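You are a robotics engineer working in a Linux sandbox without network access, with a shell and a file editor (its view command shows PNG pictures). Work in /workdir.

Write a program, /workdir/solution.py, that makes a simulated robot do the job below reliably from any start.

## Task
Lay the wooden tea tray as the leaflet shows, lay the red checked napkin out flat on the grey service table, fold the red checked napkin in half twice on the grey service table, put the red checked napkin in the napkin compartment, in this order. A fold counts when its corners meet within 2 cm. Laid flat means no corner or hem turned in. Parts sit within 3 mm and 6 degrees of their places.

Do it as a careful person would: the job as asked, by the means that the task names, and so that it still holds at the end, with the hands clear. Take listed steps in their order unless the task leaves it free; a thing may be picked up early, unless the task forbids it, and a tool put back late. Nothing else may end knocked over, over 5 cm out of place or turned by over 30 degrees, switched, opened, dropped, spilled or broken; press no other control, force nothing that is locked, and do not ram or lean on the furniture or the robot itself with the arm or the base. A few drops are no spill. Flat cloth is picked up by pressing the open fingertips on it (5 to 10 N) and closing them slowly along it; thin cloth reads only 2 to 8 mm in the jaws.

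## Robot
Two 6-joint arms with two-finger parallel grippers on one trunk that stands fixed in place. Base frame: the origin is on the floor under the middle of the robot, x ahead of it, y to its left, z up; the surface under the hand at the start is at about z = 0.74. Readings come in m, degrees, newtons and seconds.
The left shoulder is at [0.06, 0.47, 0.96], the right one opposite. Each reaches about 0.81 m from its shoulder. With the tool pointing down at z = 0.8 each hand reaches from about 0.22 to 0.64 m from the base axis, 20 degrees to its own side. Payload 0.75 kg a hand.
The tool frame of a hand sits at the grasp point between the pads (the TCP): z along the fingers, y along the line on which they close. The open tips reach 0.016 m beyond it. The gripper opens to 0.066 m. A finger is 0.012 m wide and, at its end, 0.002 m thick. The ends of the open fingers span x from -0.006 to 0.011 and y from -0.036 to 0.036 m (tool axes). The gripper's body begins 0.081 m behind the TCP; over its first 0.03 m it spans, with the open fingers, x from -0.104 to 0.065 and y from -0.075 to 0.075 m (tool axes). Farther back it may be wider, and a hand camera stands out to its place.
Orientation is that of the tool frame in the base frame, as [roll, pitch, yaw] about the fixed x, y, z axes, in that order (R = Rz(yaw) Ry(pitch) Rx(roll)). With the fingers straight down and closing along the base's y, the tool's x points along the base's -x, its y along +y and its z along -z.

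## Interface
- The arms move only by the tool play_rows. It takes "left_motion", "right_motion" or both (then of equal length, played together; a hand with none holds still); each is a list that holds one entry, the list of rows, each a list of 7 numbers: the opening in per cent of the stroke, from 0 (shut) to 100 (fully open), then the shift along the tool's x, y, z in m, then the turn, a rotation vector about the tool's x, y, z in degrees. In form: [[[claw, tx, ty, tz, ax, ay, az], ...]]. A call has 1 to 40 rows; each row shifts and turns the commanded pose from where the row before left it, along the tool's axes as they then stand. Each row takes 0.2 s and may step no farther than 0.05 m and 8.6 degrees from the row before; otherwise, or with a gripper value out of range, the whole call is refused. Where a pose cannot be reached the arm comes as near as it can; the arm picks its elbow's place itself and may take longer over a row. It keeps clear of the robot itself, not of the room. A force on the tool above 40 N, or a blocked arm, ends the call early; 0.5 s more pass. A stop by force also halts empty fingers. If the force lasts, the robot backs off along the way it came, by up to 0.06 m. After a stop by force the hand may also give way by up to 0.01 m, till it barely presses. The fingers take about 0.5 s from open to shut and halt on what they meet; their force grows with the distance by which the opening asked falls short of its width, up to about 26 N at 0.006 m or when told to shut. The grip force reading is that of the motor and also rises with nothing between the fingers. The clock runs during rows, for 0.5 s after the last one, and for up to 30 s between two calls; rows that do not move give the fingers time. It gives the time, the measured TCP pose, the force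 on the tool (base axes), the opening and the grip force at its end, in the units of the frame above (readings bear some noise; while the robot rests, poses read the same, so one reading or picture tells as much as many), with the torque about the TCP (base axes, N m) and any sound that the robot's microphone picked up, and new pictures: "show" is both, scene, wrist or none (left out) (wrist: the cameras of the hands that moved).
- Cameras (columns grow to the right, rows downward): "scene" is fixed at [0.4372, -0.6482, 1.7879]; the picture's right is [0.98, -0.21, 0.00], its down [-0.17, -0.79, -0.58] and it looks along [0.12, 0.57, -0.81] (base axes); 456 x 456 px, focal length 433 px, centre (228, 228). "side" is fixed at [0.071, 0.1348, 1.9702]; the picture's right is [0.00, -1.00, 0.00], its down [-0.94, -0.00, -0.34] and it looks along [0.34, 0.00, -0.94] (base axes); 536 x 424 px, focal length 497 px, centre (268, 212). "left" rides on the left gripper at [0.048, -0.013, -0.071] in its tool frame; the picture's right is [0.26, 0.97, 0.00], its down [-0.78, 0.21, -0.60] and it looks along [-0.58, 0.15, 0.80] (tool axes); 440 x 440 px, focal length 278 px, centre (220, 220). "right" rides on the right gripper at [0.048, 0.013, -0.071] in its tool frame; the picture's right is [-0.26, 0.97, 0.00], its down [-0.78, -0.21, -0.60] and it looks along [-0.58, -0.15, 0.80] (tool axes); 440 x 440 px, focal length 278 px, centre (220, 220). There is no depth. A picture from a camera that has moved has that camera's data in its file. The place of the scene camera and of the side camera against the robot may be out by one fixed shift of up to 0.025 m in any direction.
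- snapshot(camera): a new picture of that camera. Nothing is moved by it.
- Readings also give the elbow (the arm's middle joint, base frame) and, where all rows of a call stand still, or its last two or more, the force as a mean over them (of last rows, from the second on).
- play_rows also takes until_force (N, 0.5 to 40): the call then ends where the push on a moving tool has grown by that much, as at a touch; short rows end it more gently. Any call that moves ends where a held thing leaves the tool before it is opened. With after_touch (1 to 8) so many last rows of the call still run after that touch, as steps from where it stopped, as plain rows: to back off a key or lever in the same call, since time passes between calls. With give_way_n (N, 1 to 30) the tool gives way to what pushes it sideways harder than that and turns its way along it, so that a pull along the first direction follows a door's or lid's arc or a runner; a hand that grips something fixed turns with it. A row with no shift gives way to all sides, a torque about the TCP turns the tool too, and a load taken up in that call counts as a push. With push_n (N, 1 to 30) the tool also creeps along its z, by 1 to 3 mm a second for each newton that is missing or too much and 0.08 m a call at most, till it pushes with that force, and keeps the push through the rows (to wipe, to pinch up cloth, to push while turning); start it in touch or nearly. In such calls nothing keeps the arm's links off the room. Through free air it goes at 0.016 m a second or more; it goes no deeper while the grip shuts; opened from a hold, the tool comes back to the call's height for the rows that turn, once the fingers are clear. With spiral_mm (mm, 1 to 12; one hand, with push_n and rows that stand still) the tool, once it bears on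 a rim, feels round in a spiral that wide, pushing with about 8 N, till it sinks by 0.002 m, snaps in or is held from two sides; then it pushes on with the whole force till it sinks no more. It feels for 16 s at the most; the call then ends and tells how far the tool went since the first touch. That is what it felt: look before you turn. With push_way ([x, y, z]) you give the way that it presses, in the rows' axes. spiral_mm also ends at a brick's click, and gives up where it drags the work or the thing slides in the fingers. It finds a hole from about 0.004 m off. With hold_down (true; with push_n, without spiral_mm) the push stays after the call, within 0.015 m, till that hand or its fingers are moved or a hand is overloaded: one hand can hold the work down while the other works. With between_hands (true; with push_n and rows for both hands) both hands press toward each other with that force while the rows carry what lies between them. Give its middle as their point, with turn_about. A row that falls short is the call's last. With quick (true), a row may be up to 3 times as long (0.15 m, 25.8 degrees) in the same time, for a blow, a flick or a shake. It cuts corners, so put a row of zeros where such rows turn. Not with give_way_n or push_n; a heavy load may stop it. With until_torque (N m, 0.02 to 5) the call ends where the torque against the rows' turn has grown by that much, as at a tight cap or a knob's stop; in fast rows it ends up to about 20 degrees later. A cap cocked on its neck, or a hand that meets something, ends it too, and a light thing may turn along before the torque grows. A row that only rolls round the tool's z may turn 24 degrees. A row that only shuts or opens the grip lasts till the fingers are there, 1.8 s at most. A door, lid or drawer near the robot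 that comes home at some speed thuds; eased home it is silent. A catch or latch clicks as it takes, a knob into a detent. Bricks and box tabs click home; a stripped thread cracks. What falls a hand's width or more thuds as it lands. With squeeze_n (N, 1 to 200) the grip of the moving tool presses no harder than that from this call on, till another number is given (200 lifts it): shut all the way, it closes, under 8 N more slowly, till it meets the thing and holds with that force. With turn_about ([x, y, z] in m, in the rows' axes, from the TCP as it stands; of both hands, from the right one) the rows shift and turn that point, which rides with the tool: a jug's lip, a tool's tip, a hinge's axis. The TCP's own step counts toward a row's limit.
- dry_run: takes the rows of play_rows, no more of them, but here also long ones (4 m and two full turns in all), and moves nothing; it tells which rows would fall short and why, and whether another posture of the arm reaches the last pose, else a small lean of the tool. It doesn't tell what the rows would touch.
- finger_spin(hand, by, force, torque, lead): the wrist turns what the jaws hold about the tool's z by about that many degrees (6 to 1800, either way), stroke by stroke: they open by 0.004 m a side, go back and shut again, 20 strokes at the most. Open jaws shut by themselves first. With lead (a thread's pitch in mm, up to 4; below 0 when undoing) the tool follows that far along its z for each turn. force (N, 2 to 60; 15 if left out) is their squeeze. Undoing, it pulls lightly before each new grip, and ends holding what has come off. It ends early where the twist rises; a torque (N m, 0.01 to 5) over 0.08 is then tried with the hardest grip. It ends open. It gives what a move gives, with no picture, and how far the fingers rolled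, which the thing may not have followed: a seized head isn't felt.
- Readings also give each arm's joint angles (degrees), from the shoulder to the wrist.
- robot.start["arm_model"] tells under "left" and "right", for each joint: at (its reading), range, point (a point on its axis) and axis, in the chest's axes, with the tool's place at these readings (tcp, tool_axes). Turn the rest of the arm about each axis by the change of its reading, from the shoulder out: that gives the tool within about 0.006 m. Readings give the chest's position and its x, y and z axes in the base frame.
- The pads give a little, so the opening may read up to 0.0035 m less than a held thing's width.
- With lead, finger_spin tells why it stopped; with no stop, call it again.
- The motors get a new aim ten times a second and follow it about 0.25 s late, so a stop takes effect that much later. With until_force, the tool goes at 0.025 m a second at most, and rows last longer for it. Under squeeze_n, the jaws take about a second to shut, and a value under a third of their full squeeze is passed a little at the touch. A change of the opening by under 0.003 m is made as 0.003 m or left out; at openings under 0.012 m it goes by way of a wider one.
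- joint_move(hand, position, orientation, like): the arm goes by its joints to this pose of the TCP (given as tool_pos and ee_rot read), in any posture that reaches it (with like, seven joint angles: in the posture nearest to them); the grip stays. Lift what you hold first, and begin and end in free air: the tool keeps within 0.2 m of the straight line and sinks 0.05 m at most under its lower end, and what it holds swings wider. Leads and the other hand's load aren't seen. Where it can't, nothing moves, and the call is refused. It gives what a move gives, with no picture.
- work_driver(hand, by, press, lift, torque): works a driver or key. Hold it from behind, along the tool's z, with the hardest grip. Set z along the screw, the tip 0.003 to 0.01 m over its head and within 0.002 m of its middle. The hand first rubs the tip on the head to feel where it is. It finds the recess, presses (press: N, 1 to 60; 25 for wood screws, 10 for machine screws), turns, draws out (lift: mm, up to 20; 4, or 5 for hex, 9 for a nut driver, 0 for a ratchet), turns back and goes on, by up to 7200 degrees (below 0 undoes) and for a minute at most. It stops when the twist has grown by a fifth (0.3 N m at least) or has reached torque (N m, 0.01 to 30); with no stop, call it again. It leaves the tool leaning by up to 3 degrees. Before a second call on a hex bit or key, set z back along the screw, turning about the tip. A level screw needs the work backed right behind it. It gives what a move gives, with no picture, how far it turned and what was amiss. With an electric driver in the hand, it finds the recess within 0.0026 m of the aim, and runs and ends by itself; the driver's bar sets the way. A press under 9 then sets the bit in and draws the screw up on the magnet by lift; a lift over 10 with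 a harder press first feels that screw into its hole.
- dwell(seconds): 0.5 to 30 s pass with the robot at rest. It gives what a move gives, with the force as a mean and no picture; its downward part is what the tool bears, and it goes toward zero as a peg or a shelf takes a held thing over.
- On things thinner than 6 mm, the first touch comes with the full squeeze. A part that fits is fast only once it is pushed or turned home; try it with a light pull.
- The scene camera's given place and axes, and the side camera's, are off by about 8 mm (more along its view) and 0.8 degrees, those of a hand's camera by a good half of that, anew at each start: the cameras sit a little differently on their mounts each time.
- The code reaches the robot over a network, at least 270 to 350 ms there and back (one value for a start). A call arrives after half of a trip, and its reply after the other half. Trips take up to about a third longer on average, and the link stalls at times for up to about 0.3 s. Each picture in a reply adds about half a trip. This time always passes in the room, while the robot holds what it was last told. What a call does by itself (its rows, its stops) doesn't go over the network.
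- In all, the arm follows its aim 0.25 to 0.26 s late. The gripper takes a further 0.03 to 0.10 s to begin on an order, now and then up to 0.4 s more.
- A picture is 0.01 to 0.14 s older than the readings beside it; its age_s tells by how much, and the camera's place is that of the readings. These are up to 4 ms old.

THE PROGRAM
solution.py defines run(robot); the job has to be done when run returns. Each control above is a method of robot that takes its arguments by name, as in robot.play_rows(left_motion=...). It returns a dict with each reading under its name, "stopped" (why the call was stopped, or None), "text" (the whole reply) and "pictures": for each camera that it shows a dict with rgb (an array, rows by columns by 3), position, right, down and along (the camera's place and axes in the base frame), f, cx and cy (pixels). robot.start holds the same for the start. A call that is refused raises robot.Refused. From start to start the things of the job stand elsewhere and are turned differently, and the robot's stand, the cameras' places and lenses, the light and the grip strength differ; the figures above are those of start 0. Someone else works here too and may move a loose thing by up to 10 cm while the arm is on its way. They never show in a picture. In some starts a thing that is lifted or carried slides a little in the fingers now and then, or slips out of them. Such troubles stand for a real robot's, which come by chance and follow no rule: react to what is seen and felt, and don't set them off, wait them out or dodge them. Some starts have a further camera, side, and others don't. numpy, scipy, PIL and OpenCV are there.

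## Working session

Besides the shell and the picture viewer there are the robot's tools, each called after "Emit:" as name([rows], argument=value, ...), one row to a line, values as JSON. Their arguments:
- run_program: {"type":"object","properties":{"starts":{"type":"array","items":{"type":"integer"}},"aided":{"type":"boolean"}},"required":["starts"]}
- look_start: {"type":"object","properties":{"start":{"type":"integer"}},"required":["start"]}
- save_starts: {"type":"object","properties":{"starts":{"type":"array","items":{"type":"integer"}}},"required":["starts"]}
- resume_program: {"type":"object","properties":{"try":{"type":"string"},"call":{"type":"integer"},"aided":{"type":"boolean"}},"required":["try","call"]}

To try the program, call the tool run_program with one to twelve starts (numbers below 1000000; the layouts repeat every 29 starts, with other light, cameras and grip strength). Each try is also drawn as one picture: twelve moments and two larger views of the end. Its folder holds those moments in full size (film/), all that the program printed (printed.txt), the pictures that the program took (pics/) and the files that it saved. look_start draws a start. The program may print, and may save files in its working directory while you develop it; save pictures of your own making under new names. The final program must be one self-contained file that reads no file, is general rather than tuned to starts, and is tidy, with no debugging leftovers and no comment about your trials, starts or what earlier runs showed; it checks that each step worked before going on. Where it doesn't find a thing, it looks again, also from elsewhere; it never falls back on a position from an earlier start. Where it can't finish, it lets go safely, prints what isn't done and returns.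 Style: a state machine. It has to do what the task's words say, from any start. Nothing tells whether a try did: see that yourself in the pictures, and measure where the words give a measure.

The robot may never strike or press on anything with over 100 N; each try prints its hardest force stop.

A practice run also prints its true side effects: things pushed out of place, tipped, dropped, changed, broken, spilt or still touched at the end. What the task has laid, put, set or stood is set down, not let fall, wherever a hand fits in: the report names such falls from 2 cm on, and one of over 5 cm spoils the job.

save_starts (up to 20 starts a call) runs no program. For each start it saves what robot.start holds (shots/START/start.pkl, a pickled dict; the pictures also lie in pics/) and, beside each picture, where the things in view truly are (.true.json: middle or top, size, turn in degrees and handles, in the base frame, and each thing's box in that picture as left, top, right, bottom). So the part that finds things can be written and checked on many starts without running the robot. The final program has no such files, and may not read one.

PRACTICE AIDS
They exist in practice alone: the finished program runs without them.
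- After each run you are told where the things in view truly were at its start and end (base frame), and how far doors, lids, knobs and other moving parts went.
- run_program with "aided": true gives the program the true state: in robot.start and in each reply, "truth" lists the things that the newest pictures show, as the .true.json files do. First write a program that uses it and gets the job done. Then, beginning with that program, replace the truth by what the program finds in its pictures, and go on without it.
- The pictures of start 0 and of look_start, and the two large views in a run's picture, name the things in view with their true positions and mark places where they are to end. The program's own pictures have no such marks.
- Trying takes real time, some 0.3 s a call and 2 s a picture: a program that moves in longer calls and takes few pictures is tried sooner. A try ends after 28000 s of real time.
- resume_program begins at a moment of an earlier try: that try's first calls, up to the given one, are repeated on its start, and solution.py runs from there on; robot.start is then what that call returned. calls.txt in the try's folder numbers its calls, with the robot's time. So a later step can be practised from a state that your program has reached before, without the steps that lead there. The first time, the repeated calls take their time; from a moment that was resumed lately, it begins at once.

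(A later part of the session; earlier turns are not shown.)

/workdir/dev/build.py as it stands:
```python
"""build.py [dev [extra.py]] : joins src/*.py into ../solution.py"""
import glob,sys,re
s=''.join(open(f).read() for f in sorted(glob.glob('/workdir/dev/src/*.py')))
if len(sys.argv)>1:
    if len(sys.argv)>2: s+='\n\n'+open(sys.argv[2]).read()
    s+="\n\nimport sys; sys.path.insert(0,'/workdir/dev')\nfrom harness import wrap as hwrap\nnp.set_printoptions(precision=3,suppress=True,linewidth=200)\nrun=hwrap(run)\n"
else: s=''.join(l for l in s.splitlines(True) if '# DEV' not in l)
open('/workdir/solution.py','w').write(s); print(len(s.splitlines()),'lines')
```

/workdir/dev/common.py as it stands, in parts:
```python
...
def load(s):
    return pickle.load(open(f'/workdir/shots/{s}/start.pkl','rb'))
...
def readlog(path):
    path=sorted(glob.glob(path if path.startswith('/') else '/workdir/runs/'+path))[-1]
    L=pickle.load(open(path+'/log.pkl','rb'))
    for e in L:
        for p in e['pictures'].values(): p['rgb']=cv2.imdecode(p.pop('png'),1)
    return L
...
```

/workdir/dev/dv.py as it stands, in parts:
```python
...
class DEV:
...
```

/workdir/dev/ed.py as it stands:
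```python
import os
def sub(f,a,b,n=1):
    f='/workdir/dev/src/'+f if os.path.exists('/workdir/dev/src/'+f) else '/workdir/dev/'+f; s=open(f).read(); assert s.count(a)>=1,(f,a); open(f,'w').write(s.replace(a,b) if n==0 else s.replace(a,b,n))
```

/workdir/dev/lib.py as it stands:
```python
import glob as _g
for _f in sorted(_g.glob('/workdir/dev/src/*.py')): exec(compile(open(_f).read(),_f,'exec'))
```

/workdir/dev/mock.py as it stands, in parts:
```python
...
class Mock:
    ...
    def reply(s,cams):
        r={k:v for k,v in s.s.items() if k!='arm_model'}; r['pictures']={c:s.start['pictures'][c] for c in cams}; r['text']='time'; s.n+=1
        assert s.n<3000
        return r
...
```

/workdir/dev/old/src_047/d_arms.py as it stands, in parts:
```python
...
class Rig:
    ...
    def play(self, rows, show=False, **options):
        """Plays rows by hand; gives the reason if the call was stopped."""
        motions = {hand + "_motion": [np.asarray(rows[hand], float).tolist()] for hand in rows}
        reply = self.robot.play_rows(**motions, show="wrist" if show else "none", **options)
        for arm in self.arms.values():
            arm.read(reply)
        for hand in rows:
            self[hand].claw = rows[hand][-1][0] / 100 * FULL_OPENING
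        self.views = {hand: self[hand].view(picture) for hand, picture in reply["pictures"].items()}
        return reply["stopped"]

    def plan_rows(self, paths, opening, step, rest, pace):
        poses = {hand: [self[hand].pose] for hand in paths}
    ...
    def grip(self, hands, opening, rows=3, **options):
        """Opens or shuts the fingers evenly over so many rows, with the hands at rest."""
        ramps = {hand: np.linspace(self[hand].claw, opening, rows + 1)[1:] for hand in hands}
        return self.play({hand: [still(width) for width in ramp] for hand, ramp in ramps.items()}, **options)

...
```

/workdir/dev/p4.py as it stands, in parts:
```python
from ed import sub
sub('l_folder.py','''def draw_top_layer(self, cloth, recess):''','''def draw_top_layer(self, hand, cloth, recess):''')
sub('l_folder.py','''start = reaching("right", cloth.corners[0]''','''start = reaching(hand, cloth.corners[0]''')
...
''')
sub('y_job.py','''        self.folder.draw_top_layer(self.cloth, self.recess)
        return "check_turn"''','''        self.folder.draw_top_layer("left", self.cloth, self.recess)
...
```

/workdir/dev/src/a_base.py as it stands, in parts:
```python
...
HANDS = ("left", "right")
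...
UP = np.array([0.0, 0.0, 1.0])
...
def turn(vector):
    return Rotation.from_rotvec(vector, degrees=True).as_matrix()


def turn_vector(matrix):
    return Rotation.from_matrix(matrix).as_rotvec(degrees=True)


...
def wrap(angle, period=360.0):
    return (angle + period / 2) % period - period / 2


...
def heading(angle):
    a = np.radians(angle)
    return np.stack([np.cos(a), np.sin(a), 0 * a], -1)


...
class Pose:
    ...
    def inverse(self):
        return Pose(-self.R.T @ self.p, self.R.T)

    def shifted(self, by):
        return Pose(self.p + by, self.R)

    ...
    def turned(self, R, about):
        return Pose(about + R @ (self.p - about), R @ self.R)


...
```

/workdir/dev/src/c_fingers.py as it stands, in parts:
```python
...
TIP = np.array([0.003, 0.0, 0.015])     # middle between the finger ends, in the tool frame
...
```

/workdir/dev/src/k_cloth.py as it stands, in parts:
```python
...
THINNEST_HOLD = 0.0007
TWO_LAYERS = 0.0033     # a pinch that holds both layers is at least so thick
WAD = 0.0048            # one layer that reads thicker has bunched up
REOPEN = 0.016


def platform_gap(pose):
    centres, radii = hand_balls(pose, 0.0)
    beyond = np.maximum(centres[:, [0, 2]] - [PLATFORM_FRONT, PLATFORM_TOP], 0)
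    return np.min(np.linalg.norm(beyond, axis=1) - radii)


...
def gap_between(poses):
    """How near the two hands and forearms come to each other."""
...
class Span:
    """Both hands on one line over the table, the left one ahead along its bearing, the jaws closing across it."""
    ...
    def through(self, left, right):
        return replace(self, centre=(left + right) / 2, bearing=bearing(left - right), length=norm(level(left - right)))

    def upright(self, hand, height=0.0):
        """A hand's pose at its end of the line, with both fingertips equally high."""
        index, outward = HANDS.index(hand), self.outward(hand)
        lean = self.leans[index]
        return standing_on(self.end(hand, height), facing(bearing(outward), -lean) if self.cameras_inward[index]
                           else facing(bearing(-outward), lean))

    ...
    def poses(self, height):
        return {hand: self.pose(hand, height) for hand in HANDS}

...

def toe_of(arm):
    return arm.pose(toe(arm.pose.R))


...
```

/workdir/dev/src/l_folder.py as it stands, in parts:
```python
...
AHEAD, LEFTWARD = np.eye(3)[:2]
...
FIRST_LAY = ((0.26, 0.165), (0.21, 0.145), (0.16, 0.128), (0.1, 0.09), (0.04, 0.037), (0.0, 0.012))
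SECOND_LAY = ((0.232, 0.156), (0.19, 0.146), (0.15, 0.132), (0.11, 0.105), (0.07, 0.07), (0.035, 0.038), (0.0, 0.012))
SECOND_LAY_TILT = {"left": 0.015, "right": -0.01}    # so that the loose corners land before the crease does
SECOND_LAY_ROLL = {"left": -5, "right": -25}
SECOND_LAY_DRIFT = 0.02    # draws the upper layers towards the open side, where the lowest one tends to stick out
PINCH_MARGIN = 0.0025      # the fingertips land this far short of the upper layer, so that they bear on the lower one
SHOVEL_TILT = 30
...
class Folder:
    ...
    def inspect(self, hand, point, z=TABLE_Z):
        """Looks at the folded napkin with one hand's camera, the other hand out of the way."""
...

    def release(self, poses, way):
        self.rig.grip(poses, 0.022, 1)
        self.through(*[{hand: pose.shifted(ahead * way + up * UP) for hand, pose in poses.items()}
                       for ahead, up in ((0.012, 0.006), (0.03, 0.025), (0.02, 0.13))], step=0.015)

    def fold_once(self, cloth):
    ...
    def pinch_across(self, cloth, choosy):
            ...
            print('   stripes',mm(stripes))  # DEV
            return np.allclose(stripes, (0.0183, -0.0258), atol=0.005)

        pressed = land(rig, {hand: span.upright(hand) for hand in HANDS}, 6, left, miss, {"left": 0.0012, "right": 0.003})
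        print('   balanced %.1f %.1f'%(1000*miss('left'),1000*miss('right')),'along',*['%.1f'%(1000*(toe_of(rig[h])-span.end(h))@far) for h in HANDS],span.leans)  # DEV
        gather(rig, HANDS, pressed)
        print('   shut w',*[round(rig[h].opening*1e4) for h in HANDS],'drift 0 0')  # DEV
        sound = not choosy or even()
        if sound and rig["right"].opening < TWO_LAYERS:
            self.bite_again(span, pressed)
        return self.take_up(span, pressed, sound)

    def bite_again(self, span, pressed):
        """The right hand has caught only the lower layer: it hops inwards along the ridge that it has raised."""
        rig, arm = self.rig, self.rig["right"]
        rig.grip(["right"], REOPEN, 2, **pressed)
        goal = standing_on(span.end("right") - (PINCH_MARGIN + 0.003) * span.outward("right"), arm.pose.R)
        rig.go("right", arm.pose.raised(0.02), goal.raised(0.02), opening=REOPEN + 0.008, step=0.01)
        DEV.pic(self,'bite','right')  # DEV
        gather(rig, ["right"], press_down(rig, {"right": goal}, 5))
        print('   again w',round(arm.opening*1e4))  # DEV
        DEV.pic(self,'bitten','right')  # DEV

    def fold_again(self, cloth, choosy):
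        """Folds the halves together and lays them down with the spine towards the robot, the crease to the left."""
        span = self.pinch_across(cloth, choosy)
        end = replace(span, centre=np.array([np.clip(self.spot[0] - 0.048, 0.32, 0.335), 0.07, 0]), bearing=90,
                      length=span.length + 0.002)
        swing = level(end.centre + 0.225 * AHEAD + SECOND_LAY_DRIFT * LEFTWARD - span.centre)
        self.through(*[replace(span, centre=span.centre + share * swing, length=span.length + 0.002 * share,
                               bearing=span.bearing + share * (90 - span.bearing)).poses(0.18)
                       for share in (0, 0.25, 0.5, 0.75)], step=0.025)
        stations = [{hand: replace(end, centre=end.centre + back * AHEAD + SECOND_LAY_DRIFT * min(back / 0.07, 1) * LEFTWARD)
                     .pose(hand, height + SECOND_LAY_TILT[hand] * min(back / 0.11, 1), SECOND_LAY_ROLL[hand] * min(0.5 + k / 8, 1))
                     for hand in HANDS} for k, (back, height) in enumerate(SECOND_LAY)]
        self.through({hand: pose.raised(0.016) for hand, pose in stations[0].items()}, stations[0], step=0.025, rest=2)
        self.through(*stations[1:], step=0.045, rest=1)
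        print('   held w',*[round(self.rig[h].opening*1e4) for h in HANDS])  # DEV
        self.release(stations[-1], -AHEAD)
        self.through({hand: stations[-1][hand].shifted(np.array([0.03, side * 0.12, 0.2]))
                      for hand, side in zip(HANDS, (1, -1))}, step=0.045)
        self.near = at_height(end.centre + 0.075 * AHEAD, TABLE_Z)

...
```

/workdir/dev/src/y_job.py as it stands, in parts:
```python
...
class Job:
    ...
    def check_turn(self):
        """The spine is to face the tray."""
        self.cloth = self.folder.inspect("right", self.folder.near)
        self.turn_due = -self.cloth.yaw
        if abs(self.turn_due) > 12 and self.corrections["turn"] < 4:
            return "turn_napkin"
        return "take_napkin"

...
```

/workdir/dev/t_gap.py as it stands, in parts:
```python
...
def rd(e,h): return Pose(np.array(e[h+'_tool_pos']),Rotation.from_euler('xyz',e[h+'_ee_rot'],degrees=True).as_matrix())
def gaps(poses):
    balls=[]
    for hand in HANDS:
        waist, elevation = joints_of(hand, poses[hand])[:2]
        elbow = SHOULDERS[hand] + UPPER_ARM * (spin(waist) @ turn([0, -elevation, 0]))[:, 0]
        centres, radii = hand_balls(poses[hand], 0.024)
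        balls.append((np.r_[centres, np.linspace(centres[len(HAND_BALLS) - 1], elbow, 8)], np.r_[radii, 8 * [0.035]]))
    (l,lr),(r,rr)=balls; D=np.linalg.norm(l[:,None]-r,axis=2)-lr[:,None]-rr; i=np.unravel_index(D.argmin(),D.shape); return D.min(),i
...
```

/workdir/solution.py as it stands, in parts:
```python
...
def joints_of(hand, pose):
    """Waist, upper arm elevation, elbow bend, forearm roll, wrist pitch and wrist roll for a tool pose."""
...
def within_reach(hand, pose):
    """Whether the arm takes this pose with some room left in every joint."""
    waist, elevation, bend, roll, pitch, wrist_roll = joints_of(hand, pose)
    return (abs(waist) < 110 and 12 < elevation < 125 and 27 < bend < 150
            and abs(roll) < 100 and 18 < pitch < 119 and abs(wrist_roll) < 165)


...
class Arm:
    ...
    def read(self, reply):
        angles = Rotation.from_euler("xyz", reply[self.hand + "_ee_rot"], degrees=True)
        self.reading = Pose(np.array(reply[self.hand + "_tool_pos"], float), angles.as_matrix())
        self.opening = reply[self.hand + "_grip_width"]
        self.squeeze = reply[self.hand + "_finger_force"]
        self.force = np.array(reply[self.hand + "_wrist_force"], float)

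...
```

```bash
cd /workdir/dev; cat > t_gap2.py <<'E'
exec(open('t_gap.py').read().split('A=[]')[0])
def cmd_path(L,i):
    e=L[i]; k=e['kw']; P={h:rd(L[i-1],h) for h in HANDS}; out=[dict(P)]
    for rows in zip(k['left_motion'][0],k['right_motion'][0]):
        for h,row in zip(HANDS,rows): P[h]=P[h]@Pose(np.array(row[1:4]),turn(row[4:]))
        out.append(dict(P))
    return out
for a,n in (('044_start221',71),('047_start221',62),('048_start221',77),('045_start221',70),('048_start207',107)):
    L=pickle.load(open(f'/workdir/runs/{a}/log.pkl','rb')); i=[j for j,e in enumerate(L) if e['n']==n][0]; C=cmd_path(L,i); print(a,L[i]['left_joint angles'],L[i]['right_joint angles'],L[i]['left_elbow'],L[i]['right_elbow'])
    for r in range(5,11):
        g=gaps(C[r]); g2=gaps({'left':C[r-1]['left'],'right':C[r]['right']}); rel=C[r]['left'].inverse()@C[r]['right']
        print('  ',r,'%.0f'%(1000*g[0]),tuple(map(int,g[1])),'old-new %.0f'%(1000*g2[0]),tuple(map(int,g2[1])),C[r]['left'].p,C[r]['right'].p,rel.p,np.round(turn_vector(rel.R)),np.round(joints_of('right',C[r]['right'])),np.round(joints_of('left',C[r]['left'])))
E
python3 t_gap2.py; grep -h "stripes\|balanced" /workdir/runs/04[4578]_start221/out.txt
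```

```text
044_start221 [47.0, 51.7, 0.0, 32.6, -1.1, 99.8, 49.6] [71.1, 46.1, 0.0, 44.3, -17.2, 82.6, 71.0] [0.2462, 0.2709, 1.0992] [0.1442, -0.2261, 1.125]
   5 16 (7, 6) old-new 30 (7, 6) [0.442 0.065 0.878] [0.302 0.061 0.881] [ 0.14   0.001 -0.   ] [  3. -20.   1.] [ 71.  32.  41. -18.  74.  75.] [-47.  28.  32.   1.  89. -49.]
   6 16 (7, 6) old-new 30 (7, 6) [0.442 0.064 0.897] [0.303 0.061 0.901] [ 0.14   0.002 -0.001] [  3. -20.   1.] [ 71.  32.  39. -18.  77.  74.] [-47.  28.  30.   1.  92. -49.]
   7 17 (7, 6) old-new 27 (19, 6) [0.443 0.064 0.916] [0.303 0.062 0.92 ] [ 0.14   0.003 -0.001] [  2. -20.   1.] [ 71.  33.  36. -17.  79.  72.] [-47.  28.  26.   1.  95. -49.]
   8 23 (19, 6) old-new 24 (19, 6) [0.442 0.065 0.918] [0.303 0.062 0.939] [ 0.14   0.005 -0.015] [  3. -21.   1.] [ 71.  33.  33. -17.  83.  71.] [-47.  26.  22.   1.  99. -50.]
   9 15 (7, 6) old-new 18 (7, 6) [0.452 0.072 0.931] [0.316 0.055 0.935] [ 0.138  0.003 -0.001] [  2. -20.   1.] [ 70.  36.  38. -16.  78.  65.] [-46.  28.  23.   1.  98. -54.]
   10 15 (7, 6) old-new 7 (7, 6) [0.463 0.079 0.931] [0.329 0.049 0.935] [ 0.137  0.003 -0.002] [  1. -20.   1.] [ 68.  37.  42. -15.  74.  58.] [-44.  28.  23.   0.  97. -58.]
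047_start221 [47.3, 51.2, 0.0, 35.3, -0.6, 97.6, 46.8] [71.4, 47.9, 0.0, 42.0, -17.8, 84.6, 73.9] [0.2441, 0.271, 1.1008] [0.1441, -0.2211, 1.1171]
   5 14 (7, 6) old-new 28 (7, 6) [0.439 0.065 0.873] [0.301 0.062 0.876] [ 0.139 -0.004  0.002] [  4. -20.   0.] [ 72.  30.  38. -18.  76.  77.] [-47.  27.  33.   1.  89. -47.]
   6 15 (7, 6) old-new 29 (7, 6) [0.44  0.064 0.892] [0.301 0.063 0.896] [ 0.139 -0.002  0.001] [  3. -20.   0.] [ 72.  30.  36. -18.  79.  76.] [-47.  28.  30.   1.  92. -47.]
   7 15 (7, 6) old-new 27 (19, 6) [0.44  0.063 0.912] [0.301 0.063 0.916] [ 0.139 -0.     0.001] [  3. -20.   1.] [ 72.  31.  33. -18.  82.  75.] [-47.  28.  27.   1.  95. -47.]
   8 22 (19, 6) old-new 23 (19, 6) [0.439 0.064 0.914] [0.301 0.064 0.936] [ 0.139  0.002 -0.014] [  4. -21.   1.] [ 72.  31.  29. -18.  86.  73.] [-47.  26.  23.   1.  98. -47.]
   9 14 (7, 6) old-new 17 (7, 6) [0.45  0.072 0.928] [0.315 0.058 0.932] [ 0.136 -0.    -0.   ] [  3. -20.   1.] [ 70.  33.  34. -17.  81.  67.] [-46.  28.  24.   0.  97. -51.]
   10 13 (7, 6) old-new 5 (7, 6) [0.461 0.08  0.928] [0.328 0.053 0.932] [ 0.136 -0.    -0.001] [  2. -20.   1.] [ 68.  35.  38. -16.  77.  60.] [-44.  29.  24.   0.  97. -56.]
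048_start221 [33.2, 50.4, 0.0, 34.3, 2.6, 91.9, 101.7] [56.0, 51.3, 0.0, 37.1, -22.1, 68.2, -12.0] [0.2848, 0.3229, 1.1051] [0.2121, -0.2449, 1.1012]
   5 8 (7, 6) old-new 20 (7, 6) [0.439 0.068 0.875] [0.306 0.062 0.876] [ 0.132 -0.004  0.012] [  1. -22.   1.] [ 70.  30.  39. -16.  75.  74.] [-46.  27.  31.  -3.  91. -47.]
   6 9 (7, 6) old-new 21 (7, 6) [0.439 0.068 0.894] [0.306 0.062 0.896] [ 0.133 -0.003  0.011] [  1. -22.   1.] [ 70.  31.  37. -15.  78.  73.] [-46.  27.  29.  -3.  94. -47.]
   7 10 (7, 6) old-new 23 (7, 6) [0.44  0.068 0.912] [0.306 0.063 0.916] [ 0.133 -0.002  0.01 ] [ -0. -23.   1.] [ 70.  32.  34. -15.  81.  72.] [-45.  28.  26.  -3.  97. -47.]
   8 13 (7, 6) old-new 24 (7, 6) [0.44  0.068 0.927] [0.307 0.063 0.936] [ 0.133 -0.001  0.005] [ -0. -23.   1.] [ 70.  32.  30. -15.  84.  71.] [-45.  27.  23.  -4. 100. -48.]
   9 10 (7, 6) old-new 2 (7, 6) [0.45  0.077 0.927] [0.319 0.058 0.932] [ 0.132 -0.002  0.008] [ -0. -22.   1.] [ 69.  33.  34. -14.  81.  64.] [-44.  28.  24.  -4.  99. -52.]
   10 10 (7, 6) old-new 1 (7, 6) [0.46  0.085 0.927] [0.332 0.054 0.932] [ 0.131 -0.001  0.007] [ -0. -22.   1.] [ 67.  34.  36. -13.  78.  57.] [-42.  28.  24.  -4.  98. -56.]
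045_start221 [32.2, 50.0, 0.0, 35.8, 4.9, 91.3, 100.5] [55.0, 50.7, 0.0, 38.7, -18.6, 68.0, -12.8] [0.2871, 0.327, 1.1071] [0.2151, -0.2489, 1.1039]
   5 18 (7, 6) old-new 30 (7, 6) [0.441 0.071 0.873] [0.302 0.067 0.88 ] [ 0.138 -0.004  0.013] [ -1. -25.   1.] [ 71.  30.  37. -15.  76.  75.] [-45.  25.  29.  -5.  93. -45.]
   6 19 (7, 6) old-new 31 (7, 6) [0.442 0.071 0.892] [0.302 0.068 0.9  ] [ 0.139 -0.003  0.012] [ -2. -25.   1.] [ 71.  31.  36. -15.  78.  74.] [-44.  26.  28.  -5.  95. -45.]
   7 20 (7, 6) old-new 32 (7, 6) [0.442 0.071 0.911] [0.303 0.068 0.92 ] [ 0.139 -0.002  0.011] [ -3. -25.   1.] [ 71.  32.  33. -15.  80.  73.] [-44.  27.  25.  -6.  98. -45.]
   8 21 (7, 6) old-new 33 (7, 6) [0.442 0.071 0.929] [0.303 0.068 0.939] [ 0.14  -0.001  0.01 ] [ -4. -25.   2.] [ 71.  32.  30. -15.  83.  72.] [-44.  27.  22.  -7. 100. -45.]
   9 20 (7, 6) old-new 9 (7, 6) [0.452 0.079 0.926] [0.316 0.063 0.936] [ 0.138 -0.001  0.01 ] [ -3. -25.   1.] [ 69.  33.  34. -14.  80.  66.] [-43.  28.  23.  -7.  99. -50.]
   10 19 (7, 6) old-new 11 (7, 6) [0.463 0.087 0.926] [0.329 0.058 0.936] [ 0.137 -0.001  0.009] [ -3. -25.   1.] [ 67.  35.  36. -13.  78.  58.] [-41.  28.  24.  -7.  98. -54.]
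048_start207 [33.4, 46.0, 0.0, 43.1, 5.2, 87.0, 101.0] [55.4, 52.6, 0.0, 33.8, -18.2, 72.8, -14.4] [0.275, 0.3281, 1.1251] [0.2161, -0.244, 1.0952]
   5 9 (7, 6) old-new 24 (7, 6) [0.44  0.061 0.874] [0.316 0.059 0.879] [0.124 0.001 0.007] [  0. -25.  -1.] [ 71.  28.  35. -19.  79.  71.] [-45.  29.  36.  -6.  85. -46.]
   6 10 (7, 6) old-new 24 (7, 6) [0.441 0.061 0.893] [0.316 0.059 0.899] [0.125 0.001 0.006] [ -0. -25.  -0.] [ 71.  29.  32. -19.  82.  70.] [-45.  30.  34.  -6.  87. -46.]
   7 10 (7, 6) old-new 25 (7, 6) [0.441 0.061 0.913] [0.316 0.059 0.918] [0.125 0.002 0.005] [ -1. -25.   0.] [ 71.  29.  29. -19.  85.  69.] [-45.  31.  32.  -6.  90. -46.]
   8 -1 (7, 6) old-new 11 (7, 6) [0.441 0.06  0.932] [0.316 0.058 0.92 ] [0.124 0.003 0.023] [ -0. -24.   0.] [ 70.  27.  25. -19.  89.  68.] [-45.  32.  30.  -7.  92. -47.]
   9 8 (7, 6) old-new -0 (7, 6) [0.45  0.069 0.928] [0.328 0.054 0.934] [0.123 0.001 0.006] [ -1. -25.   0.] [ 69.  31.  30. -18.  85.  62.] [-43.  32.  31.  -7.  91. -51.]
   10 7 (7, 6) old-new 1 (7, 6) [0.459 0.078 0.928] [0.34  0.05  0.934] [ 0.123 -0.     0.006] [ -1. -24.   0.] [ 67.  32.  33. -17.  81.  55.] [-42.  32.  31.  -7.  91. -55.]
   balanced 0.8 -0.0 along 0.4 0.9 (4, 20)
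   stripes 28,-27
   balanced 0.0 2.6 along -1.0 0.3 (10, 18)
   stripes 18,-26
   balanced 0.0 3.2 along -0.7 -0.4 (4, 20)
   stripes 19,-26
   balanced -1.2 2.1 along -1.6 1.4 (8, 18)
   stripes 20,-25
```

```bash
cd /workdir/dev; for s in 048_start204 048_start207 048_start224 044_start218; do echo $s; grep -B4 -A1 "shut w 0 " /workdir/runs/$s/out.txt | cut -c1-150; done; python3 - <<'E'
from common import *
np.set_printoptions(precision=4,suppress=True,linewidth=220)
for a in ('048_start204','048_start207','048_start224','047_start204'):
    L=readlog(a); print(a); n=0
    for i,e in enumerate(L):
        k=e['kw']
        if e['call']=='play_rows' and e['tag']=='fold_once' and 'push_n' in k and n<9:
            m=k.get('left_motion',k.get('right_motion'))[0]; n+=1
            print('  ',e['n'],'dt %.1f'%(e['time']-L[i-1]['time']),[round(r[0]) for r in m][:10],np.array(e['left_tool_pos']),e['left_ee_rot'],e['left_wrist_force'],e['left_grip_width'],e['left_finger_force'],e['right_grip_width'])
E
```

```text
048_start204
  saw6 c 410,6 yaw 0 size 337,328 sides 326,323,326,324 area 0.995 hid 0.00 | T c 413,5 top 2 open 1.0 sides 322,323,323,323
   end left reach 10.5 strip 3.0 offset 2.0 1
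   end right reach 19.5 strip 25.0 offset -6.7 1
   land 0.9 -0.2
   shut w 0 24 drift 0 0
fold_once: a pinch hasn't taken the napkin as it should
048_start207
  saw8 c 373,-8 yaw 0 size 333,328 sides 325,324,324,323 area 0.991 hid 0.00 | T c 374,-5 top 2 open 1.0 sides 322,323,323,323
   end left reach 9.0 strip 3.0 offset 2.5 1
   end right reach 21.0 strip 25.0 offset -4.5 1
   land -0.9 -0.2
   shut w 0 25 drift 0 0
fold_once: a pinch hasn't taken the napkin as it should
048_start224
  saw6 c 420,54 yaw 1 size 333,330 sides 322,326,326,325 area 0.993 hid 0.00 | T c 418,57 top 1 open 1.0 sides 320,323,323,323
   end left reach 10.0 strip 3.0 offset 1.0 1
   end right reach 20.5 strip 25.0 offset -4.5 1
   land 1.0 -0.2
   shut w 0 23 drift 0 0
fold_once: a pinch hasn't taken the napkin as it should
044_start218
   end right reach 7.5 strip 13.5 offset 0.8 1
   land -3.0 2.7
   land 1.0 -0.3
   balanced 0.8 1.1 along 1.9 1.7 (4, 20)
   shut w 0 31 drift -1.6 0.6
fold_again: a pinch hasn't taken the napkin as it should
048_start204
   9 dt 1.5 [68, 68, 68] [0.4031 0.1475 0.7573] [179.0, -1.6, 88.6] [-0.6, 1.1, 6.4] 0.0451 0.0 0.0448
   10 dt 1.4 [68, 68, 68] [0.4031 0.147  0.7578] [177.4, -1.5, 88.5] [0.7, -0.8, 11.1] 0.0451 1.0 0.0451
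   11 dt 1.5 [68, 68, 68] [0.402  0.1483 0.7577] [-179.3, -1.9, 88.6] [-2.5, 3.2, 5.4] 0.0448 0.1 0.0451
   12 dt 1.4 [68, 68, 68] [0.4038 0.147  0.7573] [179.1, -1.8, 88.7] [0.0, -0.5, 11.2] 0.0448 0.1 0.0448
   13 dt 1.5 [68, 68, 68] [0.4036 0.1471 0.7573] [179.1, -1.8, 88.7] [3.8, -3.0, 7.2] 0.0448 0.0 0.0448
   14 dt 1.4 [68, 68, 68] [0.4036 0.147  0.7576] [178.4, -1.8, 88.8] [2.6, -2.9, 9.9] 0.0451 0.1 0.0448
   15 dt 8.8 [61, 54, 47, 40, 33, 26, 19, 0, 0] [0.4017 0.1457 0.7573] [178.3, -1.6, 88.4] [-0.7, -1.0, 6.9] 0.0 24.5 0.0024
   16 dt 1.3 [21] [0.403  0.1465 0.7574] [178.2, -1.6, 88.7] [-0.1, 1.2, 5.2] 0.0136 0.0 0.014
   17 dt 8.2 [31, 41, 51, 61, 71, 81, 91] [0.4054 0.1487 0.7577] [178.2, -1.6, 89.1] [0.8, 0.1, 5.4] 0.0592 0.0 0.0592
048_start207
   22 dt 1.5 [68, 68, 68] [0.3665 0.1277 0.7561] [177.5, 0.4, 89.2] [-1.6, 2.0, 7.6] 0.045 0.1 0.045
   23 dt 1.5 [68, 68, 68] [0.3672 0.1258 0.7566] [175.8, 0.4, 89.1] [1.0, -0.6, 11.6] 0.0453 1.0 0.0446
   24 dt 1.4 [68, 68, 68] [0.3662 0.1273 0.7566] [179.2, 0.2, 89.0] [-3.4, 2.5, 5.6] 0.045 0.1 0.045
   25 dt 1.5 [68, 68, 68] [0.367  0.1256 0.7562] [176.8, 0.6, 89.0] [0.6, -1.0, 10.1] 0.0453 0.4 0.045
   26 dt 9.3 [61, 54, 47, 40, 33, 26, 19, 0, 0] [0.366  0.1239 0.7562] [176.4, 0.7, 88.9] [-0.4, 0.1, 7.6] 0.0 24.5 0.0025
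   27 dt 5.9 [21] [0.367  0.1245 0.7561] [176.4, 0.6, 89.1] [0.1, 0.9, 7.2] 0.0139 0.2 0.0143
   28 dt 8.3 [31, 41, 51, 61, 71, 81, 91] [0.3696 0.1257 0.7565] [176.3, 0.7, 89.3] [1.4, 0.4, 6.2] 0.0601 0.1 0.0598
   58 dt 1.5 [68, 68, 68] [0.362  0.1241 0.7559] [177.4, 0.2, 89.1] [-2.0, 3.1, 6.6] 0.045 0.0 0.045
   59 dt 1.5 [68, 68, 68] [0.3629 0.1221 0.7569] [175.7, 0.3, 89.0] [0.6, -1.0, 10.0] 0.045 0.7 0.045
048_start224
   20 dt 1.5 [68, 68, 68] [0.4067 0.2026 0.758 ] [-179.3, 1.5, 92.8] [-0.9, 0.5, 7.7] 0.0451 0.0 0.0449
   21 dt 1.5 [68, 68, 68] [0.4064 0.2025 0.7584] [179.3, 1.0, 92.7] [1.3, 0.0, 9.9] 0.0451 0.2 0.0451
   22 dt 1.5 [68, 68, 68] [0.4038 0.2024 0.759 ] [-177.7, 1.0, 92.5] [-2.0, -0.2, 4.5] 0.0451 0.3 0.0451
   23 dt 1.5 [68, 68, 68] [0.4059 0.2018 0.7583] [-179.6, 1.3, 92.6] [0.7, 0.4, 11.5] 0.0453 0.6 0.0449
   24 dt 1.5 [68, 68, 68] [0.4057 0.2019 0.7584] [-179.9, 1.2, 92.6] [-0.1, -0.2, 7.0] 0.0451 0.1 0.0449
   25 dt 9.5 [61, 54, 47, 40, 33, 26, 19, 0, 0] [0.4047 0.2005 0.7579] [179.9, 1.1, 92.4] [-1.8, 0.9, 8.1] 0.0 25.4 0.0023
   26 dt 1.2 [21] [0.4068 0.2011 0.7582] [179.5, 1.2, 92.5] [1.2, -0.8, 7.8] 0.0138 0.0 0.014
   27 dt 3.7 [31, 41, 51, 61, 71, 81, 91] [0.4082 0.2022 0.7588] [179.4, 1.2, 93.0] [2.4, -1.0, 6.2] 0.0596 0.1 0.06
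   44 dt 1.5 [68, 68, 68] [0.4017 0.1982 0.7582] [-179.3, 1.6, 96.4] [-1.9, 0.9, 5.5] 0.0451 0.0 0.0449
047_start204
   10 dt 1.4 [68, 68, 68] [0.4039 0.1464 0.7573] [179.2, -1.2, 88.7] [-0.1, 0.2, 8.5] 0.0451 0.1 0.0451
   11 dt 1.4 [68, 68, 68] [0.4035 0.146  0.7577] [177.7, -1.2, 88.6] [1.0, -1.4, 9.6] 0.0451 1.2 0.0448
   12 dt 1.5 [68, 68, 68] [0.4022 0.1472 0.7577] [-179.4, -1.5, 88.4] [-2.4, 0.6, 5.6] 0.0451 0.2 0.0451
   13 dt 1.4 [68, 68, 68] [0.4039 0.146  0.7573] [179.1, -1.5, 89.0] [0.9, -0.4, 11.2] 0.0448 0.0 0.0448
   14 dt 1.5 [68, 68, 68] [0.4038 0.1461 0.7573] [179.1, -1.5, 89.0] [1.9, -1.8, 7.4] 0.0448 0.1 0.0448
   15 dt 1.5 [68, 68, 68] [0.4038 0.1461 0.7575] [178.6, -1.6, 89.0] [2.3, -3.1, 9.0] 0.0451 0.7 0.0448
   16 dt 9.0 [61, 54, 47, 40, 33, 26, 19, 0, 0] [0.4027 0.1451 0.7574] [178.2, -1.5, 88.6] [0.0, -1.3, 6.6] 0.0018 31.9 0.0018
```

```bash
cd /workdir/dev; python3 - <<'E'
from ed import sub
sub('k_cloth.py','''TWO_LAYERS = 0.0033     # a pinch that holds both layers is at least so thick
WAD = 0.0048            # one layer that reads thicker has bunched up
REOPEN = 0.016
''','''TWO_LAYERS = 0.0033     # a pinch that holds both layers is at least so thick
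WAD = 0.0048            # a single layer that is thicker has bunched up
''')
sub('k_cloth.py','''def toe_of(arm):''','''def pinch_thickness(arm):
    """The opening of the shut jaws, with what the squeeze has pressed out of it."""
    return arm.opening + 0.000036 * arm.squeeze


def toe_of(arm):''')
sub('l_folder.py','''if sound and rig["right"].opening < TWO_LAYERS:''','''print('   thick %.0f force %.0f'%(1e4*pinch_thickness(rig['right']),rig['right'].squeeze))  # DEV
        if sound and pinch_thickness(rig["right"]) < TWO_LAYERS:''')
sub('l_folder.py','''rig.grip(["right"], REOPEN, 2, **pressed)''','''rig.grip(["right"], 0.016, 2, **pressed)''')
sub('l_folder.py','''(PINCH_MARGIN + 0.003) * span''','''(PINCH_MARGIN + 0.005) * span''')
sub('l_folder.py','''opening=REOPEN + 0.008,''','''opening=0.024,''')
sub('l_folder.py','''print('   again w',round(arm.opening*1e4))''','''print('   again w',round(arm.opening*1e4),round(arm.squeeze))''')
sub('l_folder.py','''PINCH_MARGIN = 0.0025 ''','''PINCH_MARGIN = 0.0035 ''')
sub('l_folder.py','''    def release(self, poses, way):
        self.rig.grip(poses, 0.022, 1)
        self.through(*[{hand: pose.shifted(ahead * way + up * UP) for hand, pose in poses.items()}
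                       for ahead, up in ((0.012, 0.006), (0.03, 0.025), (0.02, 0.13))], step=0.015)
''','''    def release(self, span, poses, way):
        """Opens the jaws and draws them off the crease; a hand that leans the way it goes rights itself."""
        self.rig.grip(poses, 0.022, 1)
        rolls = {hand: max(np.degrees(np.arcsin(-pose.R[:, 2] @ way)) - 5, 0) for hand, pose in poses.items()}
        self.through(*[{hand: pose.turned(turn(share * rolls[hand] * np.cross(way, UP)), pose(TIP)).shifted(ahead * way + up * UP)
                        for hand, pose in poses.items()}
                       for ahead, up, share in ((0.012, 0.006, 0.35), (0.03, 0.025, 0.8), (0.02, 0.13, 0.8))], step=0.015)
''')
sub('l_folder.py','''    def release(self, span, poses, way):''','''    def release(self, poses, way):''')
sub('l_folder.py','''                               bearing=span.bearing + share * (90 - span.bearing)).poses(0.18)''','''                               leans=(span.leans[0], span.leans[1] + 6 * (1 - share)),
                               bearing=span.bearing + share * (90 - span.bearing)).poses(0.18)''')
sub('d_arms.py','''        return reply["stopped"]

''','''        blocked = len(rows) > 1 and "would meet" in reply["text"]
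        return reply["stopped"] or ("the robot kept clear of itself" if blocked else None)

''')
sub('y_job.py','''        """The spine is to face the tray."""
        self.cloth = self.folder.inspect("right", self.folder.near)
        self.turn_due = -self.cloth.yaw
''','''        """The spine is to face the tray; the napkin may have lagged far behind the hand, but can't run far ahead of it."""
        self.cloth = self.folder.inspect("right", self.folder.near)
        self.turn_due = 15 - wrap(self.cloth.yaw + 15, 90)
''')
E
cat > t_rel2.py <<'E'
exec(open('t_gap.py').read().split('A=[]')[0])
out=[]
for run in sys.argv[1:]:
  for d in sorted(glob.glob(f'/workdir/runs/{run}_start*')):
    L=pickle.load(open(d+'/log.pkl','rb')); es=[e for e in L if e['call']=='play_rows' and e['tag']=='fold_again']
    if len(es)<8 or es[-3]['right_tool_pos'][2]>.8: continue
    e=es[-3]; way=-AHEAD; G=[]; ok=True
    for h in HANDS:
        pose=rd(e,h); roll=max(np.degrees(np.arcsin(-pose.R[:,2]@way))-5,0)
        P=[pose.turned(turn(s*roll*np.cross(way,UP)),pose(TIP)).shifted(a*way+u*UP) for a,u,s in ((0,0,0),(0.012, 0.006, 0.35), (0.03, 0.025, 0.8), (0.02, 0.13, 0.8))]
        G.append(P)
    print(d[-12:],'roll %2.0f'%roll,'gap R',[round(1000*platform_gap(p)) for p in G[1]],'L',[round(1000*platform_gap(p)) for p in G[0]],'bend',[round(joints_of('right',p)[2]) for p in G[1]],[round(joints_of('left',p)[2]) for p in G[0]],'between',[round(1000*gap_between(dict(zip(HANDS,p)))) for p in zip(*G)])
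E
python3 t_rel2.py 047 048
```

```text
047_start203 roll 27 gap R [34, 33, 43, 131] L [80, 71, 65, 141] bend [88, 87, 84, 78] [98, 100, 102, 95] between [43, 32, 23, 23]
047_start204 roll  9 gap R [55, 51, 52, 134] L [74, 65, 58, 134] bend [80, 81, 81, 75] [96, 98, 100, 93] between [18, 17, 16, 16]
047_start206 roll 29 gap R [17, 16, 29, 119] L [75, 66, 61, 137] bend [90, 89, 87, 81] [95, 96, 99, 92] between [46, 33, 21, 21]
047_start207 roll  1 gap R [55, 45, 40, 120] L [57, 50, 49, 124] bend [79, 81, 83, 77] [97, 98, 100, 93] between [5, 5, 5, 5]
047_start210 roll 25 gap R [4, 2, 22, 109] L [66, 56, 49, 122] bend [90, 89, 87, 82] [99, 100, 103, 97] between [63, 52, 40, 40]
047_start212 roll  7 gap R [65, 59, 57, 138] L [82, 73, 68, 140] bend [81, 82, 82, 76] [97, 99, 101, 94] between [30, 29, 29, 29]
047_start213 roll 25 gap R [20, 19, 32, 119] L [66, 57, 53, 127] bend [92, 91, 88, 83] [100, 102, 104, 98] between [47, 38, 31, 31]
047_start217 roll  9 gap R [57, 53, 54, 136] L [81, 72, 65, 139] bend [82, 82, 83, 76] [94, 96, 98, 92] between [25, 23, 21, 21]
047_start218 roll  7 gap R [65, 60, 59, 140] L [77, 68, 63, 139] bend [80, 81, 81, 75] [97, 99, 101, 94] between [19, 19, 19, 19]
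047_start224 roll 29 gap R [37, 36, 47, 134] L [79, 69, 61, 136] bend [89, 87, 84, 78] [96, 98, 101, 94] between [46, 34, 25, 25]
047_start230 roll  9 gap R [55, 50, 51, 133] L [81, 72, 65, 140] bend [82, 83, 83, 77] [94, 96, 99, 92] between [26, 24, 22, 22]
048_start203 roll  8 gap R [67, 62, 60, 142] L [76, 66, 59, 134] bend [81, 82, 82, 76] [95, 97, 100, 93] between [28, 28, 28, 28]
048_start204 roll 15 gap R [44, 42, 50, 133] L [75, 66, 60, 137] bend [81, 80, 80, 73] [96, 98, 100, 93] between [15, 12, 9, 9]
048_start206 roll 27 gap R [22, 21, 35, 124] L [73, 64, 57, 133] bend [89, 87, 85, 79] [95, 97, 99, 92] between [38, 28, 18, 18]
048_start207 roll 26 gap R [22, 21, 37, 124] L [56, 49, 48, 123] bend [84, 83, 80, 74] [100, 102, 103, 96] between [18, 8, 1, 1]
048_start210 roll 23 gap R [8, 6, 22, 108] L [68, 59, 54, 127] bend [88, 87, 85, 79] [98, 100, 103, 96] between [51, 40, 28, 28]
048_start212 roll 13 gap R [56, 53, 57, 139] L [84, 74, 67, 141] bend [81, 81, 80, 74] [97, 99, 102, 95] between [28, 24, 22, 22]
048_start213 roll 21 gap R [24, 24, 37, 122] L [67, 59, 55, 129] bend [88, 87, 85, 79] [100, 102, 104, 97] between [34, 27, 21, 21]
048_start217 roll 12 gap R [47, 45, 50, 133] L [82, 73, 66, 141] bend [83, 83, 82, 76] [97, 99, 102, 95] between [32, 28, 24, 24]
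048_start218 roll  8 gap R [60, 55, 54, 135] L [73, 64, 57, 133] bend [81, 81, 82, 76] [95, 97, 99, 93] between [23, 23, 23, 23]
048_start221 roll 14 gap R [50, 48, 53, 136] L [75, 66, 60, 136] bend [81, 80, 80, 73] [96, 98, 100, 93] between [18, 15, 14, 14]
048_start224 roll 13 gap R [56, 52, 54, 137] L [79, 70, 63, 139] bend [82, 81, 81, 74] [99, 101, 104, 97] between [31, 28, 26, 26]
048_start230 roll 13 gap R [44, 42, 49, 132] L [80, 70, 62, 138] bend [82, 82, 81, 75] [94, 96, 99, 92] between [29, 25, 21, 21]
```

```bash
cd /workdir/dev; python3 - <<'E'
from lib import *
np.set_printoptions(precision=0,suppress=True,linewidth=220)
for x,lean in ((.335,20),(.32,20),(.335,18)):
  end=Span(np.array([x,.07,0]),90,.135,(4,lean),(True,False))
  print(x,lean)
  for roll in range(-40,1,5):
    p=end.upright('right',.012).turned(turn(roll*heading(90)),end.end('right',.012)); print('  ',roll,joints_of('right',p),round(1000*platform_gap(p)),within_reach('right',p))
  for k,(back,height) in enumerate(SECOND_LAY):
    s=replace(end,centre=end.centre+back*AHEAD+SECOND_LAY_DRIFT*min(back/.07,1)*LEFTWARD); p=s.pose('right',height+SECOND_LAY_TILT['right']*min(back/.11,1),-25*min(.5+k/8,1))
    print('   st',k,'roll %.0f'%np.degrees(np.arcsin(p.R[0,2])),joints_of('right',p))
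E
```

```text
0.335 20
   -40 [ 71.  37.  88. -85.  27.  49.] 25 True
   -35 [ 69.  38.  87. -74.  23.  38.] 30 True
   -30 [ 67.  39.  86. -59.  20.  24.] 35 True
   -25 [ 65.  39.  84. -40.  20.   6.] 41 True
   -20 [ 63.  39.  83. -22.  21. -11.] 48 True
   -15 [ 61.  38.  80.  -7.  24. -25.] 56 True
   -10 [ 59.  38.  78.   4.  28. -35.] 65 True
   -5 [ 58.  37.  75.  12.  33. -42.] 75 True
   0 [ 56.  35.  72.  18.  38. -47.] 85 True
   st 0 roll 32 [ 47.  23.  28. -12.  48. -44.]
   st 1 roll 20 [ 47.  24.  27.  -1.  58. -46.]
   st 2 roll 18 [ 50.  31.  42.  -1.  51. -43.]
   st 3 roll 21 [ 54.  36.  58.  -8.  39. -35.]
   st 4 roll 23 [ 59.  37.  69. -19.  30. -21.]
   st 5 roll 22 [ 61.  38.  77. -22.  24. -15.]
   st 6 roll 13 [ 61.  38.  80.  -5.  24. -28.]
0.32 20
   -40 [ 72.  37.  90. -85.  28.  51.] 10 True
   -35 [ 71.  39.  89. -75.  24.  41.] 15 True
   -30 [ 69.  39.  88. -61.  21.  27.] 20 True
   -25 [ 67.  40.  86. -43.  20.  11.] 26 True
   -20 [ 65.  40.  84. -25.  20.  -7.] 33 True
   -15 [ 63.  39.  82.  -9.  23. -22.] 41 True
   -10 [ 61.  39.  80.   3.  27. -33.] 50 True
   -5 [ 59.  38.  77.  12.  31. -41.] 60 True
   0 [ 57.  36.  74.  18.  36. -46.] 70 True
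   st 0 roll 28 [ 48.  24.  29.  -9.  51. -44.]
   st 1 roll 16 [ 48.  24.  27.   2.  61. -46.]
   st 2 roll 18 [ 51.  33.  47.  -2.  49. -41.]
   st 3 roll 21 [ 55.  37.  61.  -9.  38. -33.]
   st 4 roll 23 [ 60.  39.  71. -21.  29. -18.]
   st 5 roll 21 [ 62.  39.  78. -22.  24. -14.]
   st 6 roll 33 [ 71.  39.  89. -75.  24.  41.]
0.335 18
   -40 [ 71.  36.  87. -80.  29.  44.] 24 True
   -35 [ 69.  37.  86. -69.  26.  33.] 29 True
   -30 [ 67.  38.  84. -54.  23.  20.] 34 True
   -25 [ 66.  38.  83. -38.  23.   4.] 41 True
   -20 [ 64.  38.  81. -23.  24. -11.] 48 True
   -15 [ 62.  38.  78.  -9.  27. -23.] 56 True
   -10 [ 60.  37.  76.   1.  31. -33.] 65 True
   -5 [ 58.  36.  73.   9.  35. -39.] 75 True
   0 [ 56.  34.  70.  15.  40. -44.] 85 True
   st 0 roll 34 [ 48.  23.  28. -17.  48. -40.]
   st 1 roll 22 [ 48.  24.  27.  -5.  58. -44.]
   st 2 roll 18 [ 50.  29.  39.  -3.  54. -41.]
   st 3 roll 21 [ 55.  35.  56. -10.  42. -33.]
   st 4 roll 24 [ 59.  37.  67. -20.  33. -20.]
   st 5 roll 24 [ 62.  38.  76. -28.  27.  -9.]
   st 6 roll 18 [ 63.  38.  80. -20.  24. -13.]
```

```bash
cd /workdir/dev; python3 - <<'E'
from ed import sub
sub('l_folder.py','''        """Opens the jaws and draws them off the crease; a hand that leans the way it goes rights itself."""
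        self.rig.grip(poses, 0.022, 1)
        rolls = {hand: max(np.degrees(np.arcsin(-pose.R[:, 2] @ way)) - 5, 0) for hand, pose in poses.items()}
        self.through(*[{hand: pose.turned(turn(share * rolls[hand] * np.cross(way, UP)), pose(TIP)).shifted(ahead * way + up * UP)
                        for hand, pose in poses.items()}
                       for ahead, up, share in ((0.012, 0.006, 0.35), (0.03, 0.025, 0.8), (0.02, 0.13, 0.8))], step=0.015)
''','''        self.rig.grip(poses, 0.022, 1)
        self.through(*[{hand: pose.shifted(ahead * way + up * UP) for hand, pose in poses.items()}
                       for ahead, up in ((0.012, 0.006), (0.03, 0.025), (0.02, 0.13))], step=0.015)
''')
sub('l_folder.py','''SECOND_LAY = ((0.232, 0.156), (0.19, 0.146), (0.15, 0.132), (0.11, 0.105), (0.07, 0.07), (0.035, 0.038), (0.0, 0.012))
''','''SECOND_LAY = ((0.232, 0.156, 0.5), (0.19, 0.146, 0.63), (0.15, 0.132, 0.75), (0.11, 0.105, 0.88),
              (0.07, 0.07, 1.0), (0.035, 0.038, 0.88), (0.0, 0.012, 0.6))       # way left, height, share of the roll
''')
sub('l_folder.py','''SECOND_LAY_ROLL[hand] * min(0.5 + k / 8, 1))
                     for hand in HANDS} for k, (back, height) in enumerate(SECOND_LAY)]''','''SECOND_LAY_ROLL[hand] * roll)
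                     for hand in HANDS} for back, height, roll in SECOND_LAY]''')
E
python3 - <<'E'
from lib import *
np.set_printoptions(precision=0,suppress=True,linewidth=220)
for x,lean in product((.335,.32),(16,20,24,30)):
  end=Span(np.array([x,.07,0]),90,.135,(4,lean),(True,False)); o=[]
  for back,height,roll in SECOND_LAY:
    s=replace(end,centre=end.centre+back*AHEAD+SECOND_LAY_DRIFT*min(back/.07,1)*LEFTWARD); p=s.pose('right',height+SECOND_LAY_TILT['right']*min(back/.11,1),-25*roll)
    o.append('%.0f'%np.degrees(np.arcsin(p.R[0,2])))
  print(x,lean,o,round(1000*platform_gap(p.shifted(np.array([-.03,0,.025])))))
E
cat > x49.py <<'E'
exec(open('/workdir/dev/dv.py').read())
DEV.napkin_only=True; DEV.verbose=False; DEV.trace=False
PINCH_MARGIN=.008
E
python3 build.py dev x49.py
```

```text
0.335 16 ['36', '25', '18', '21', '24', '21', '14'] 38
0.335 20 ['32', '20', '18', '21', '23', '21', '13'] 39
0.335 24 ['27', '15', '17', '20', '22', '14', '7'] 50
0.335 30 ['21', '14', '16', '19', '14', '8', '3'] 58
0.32 16 ['33', '21', '18', '21', '24', '21', '14'] 27
0.32 20 ['28', '16', '18', '21', '23', '21', '12'] 30
0.32 24 ['24', '15', '17', '20', '21', '13', '6'] 41
0.32 30 ['17', '14', '16', '19', '12', '6', '1'] 50
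2082 lines
```

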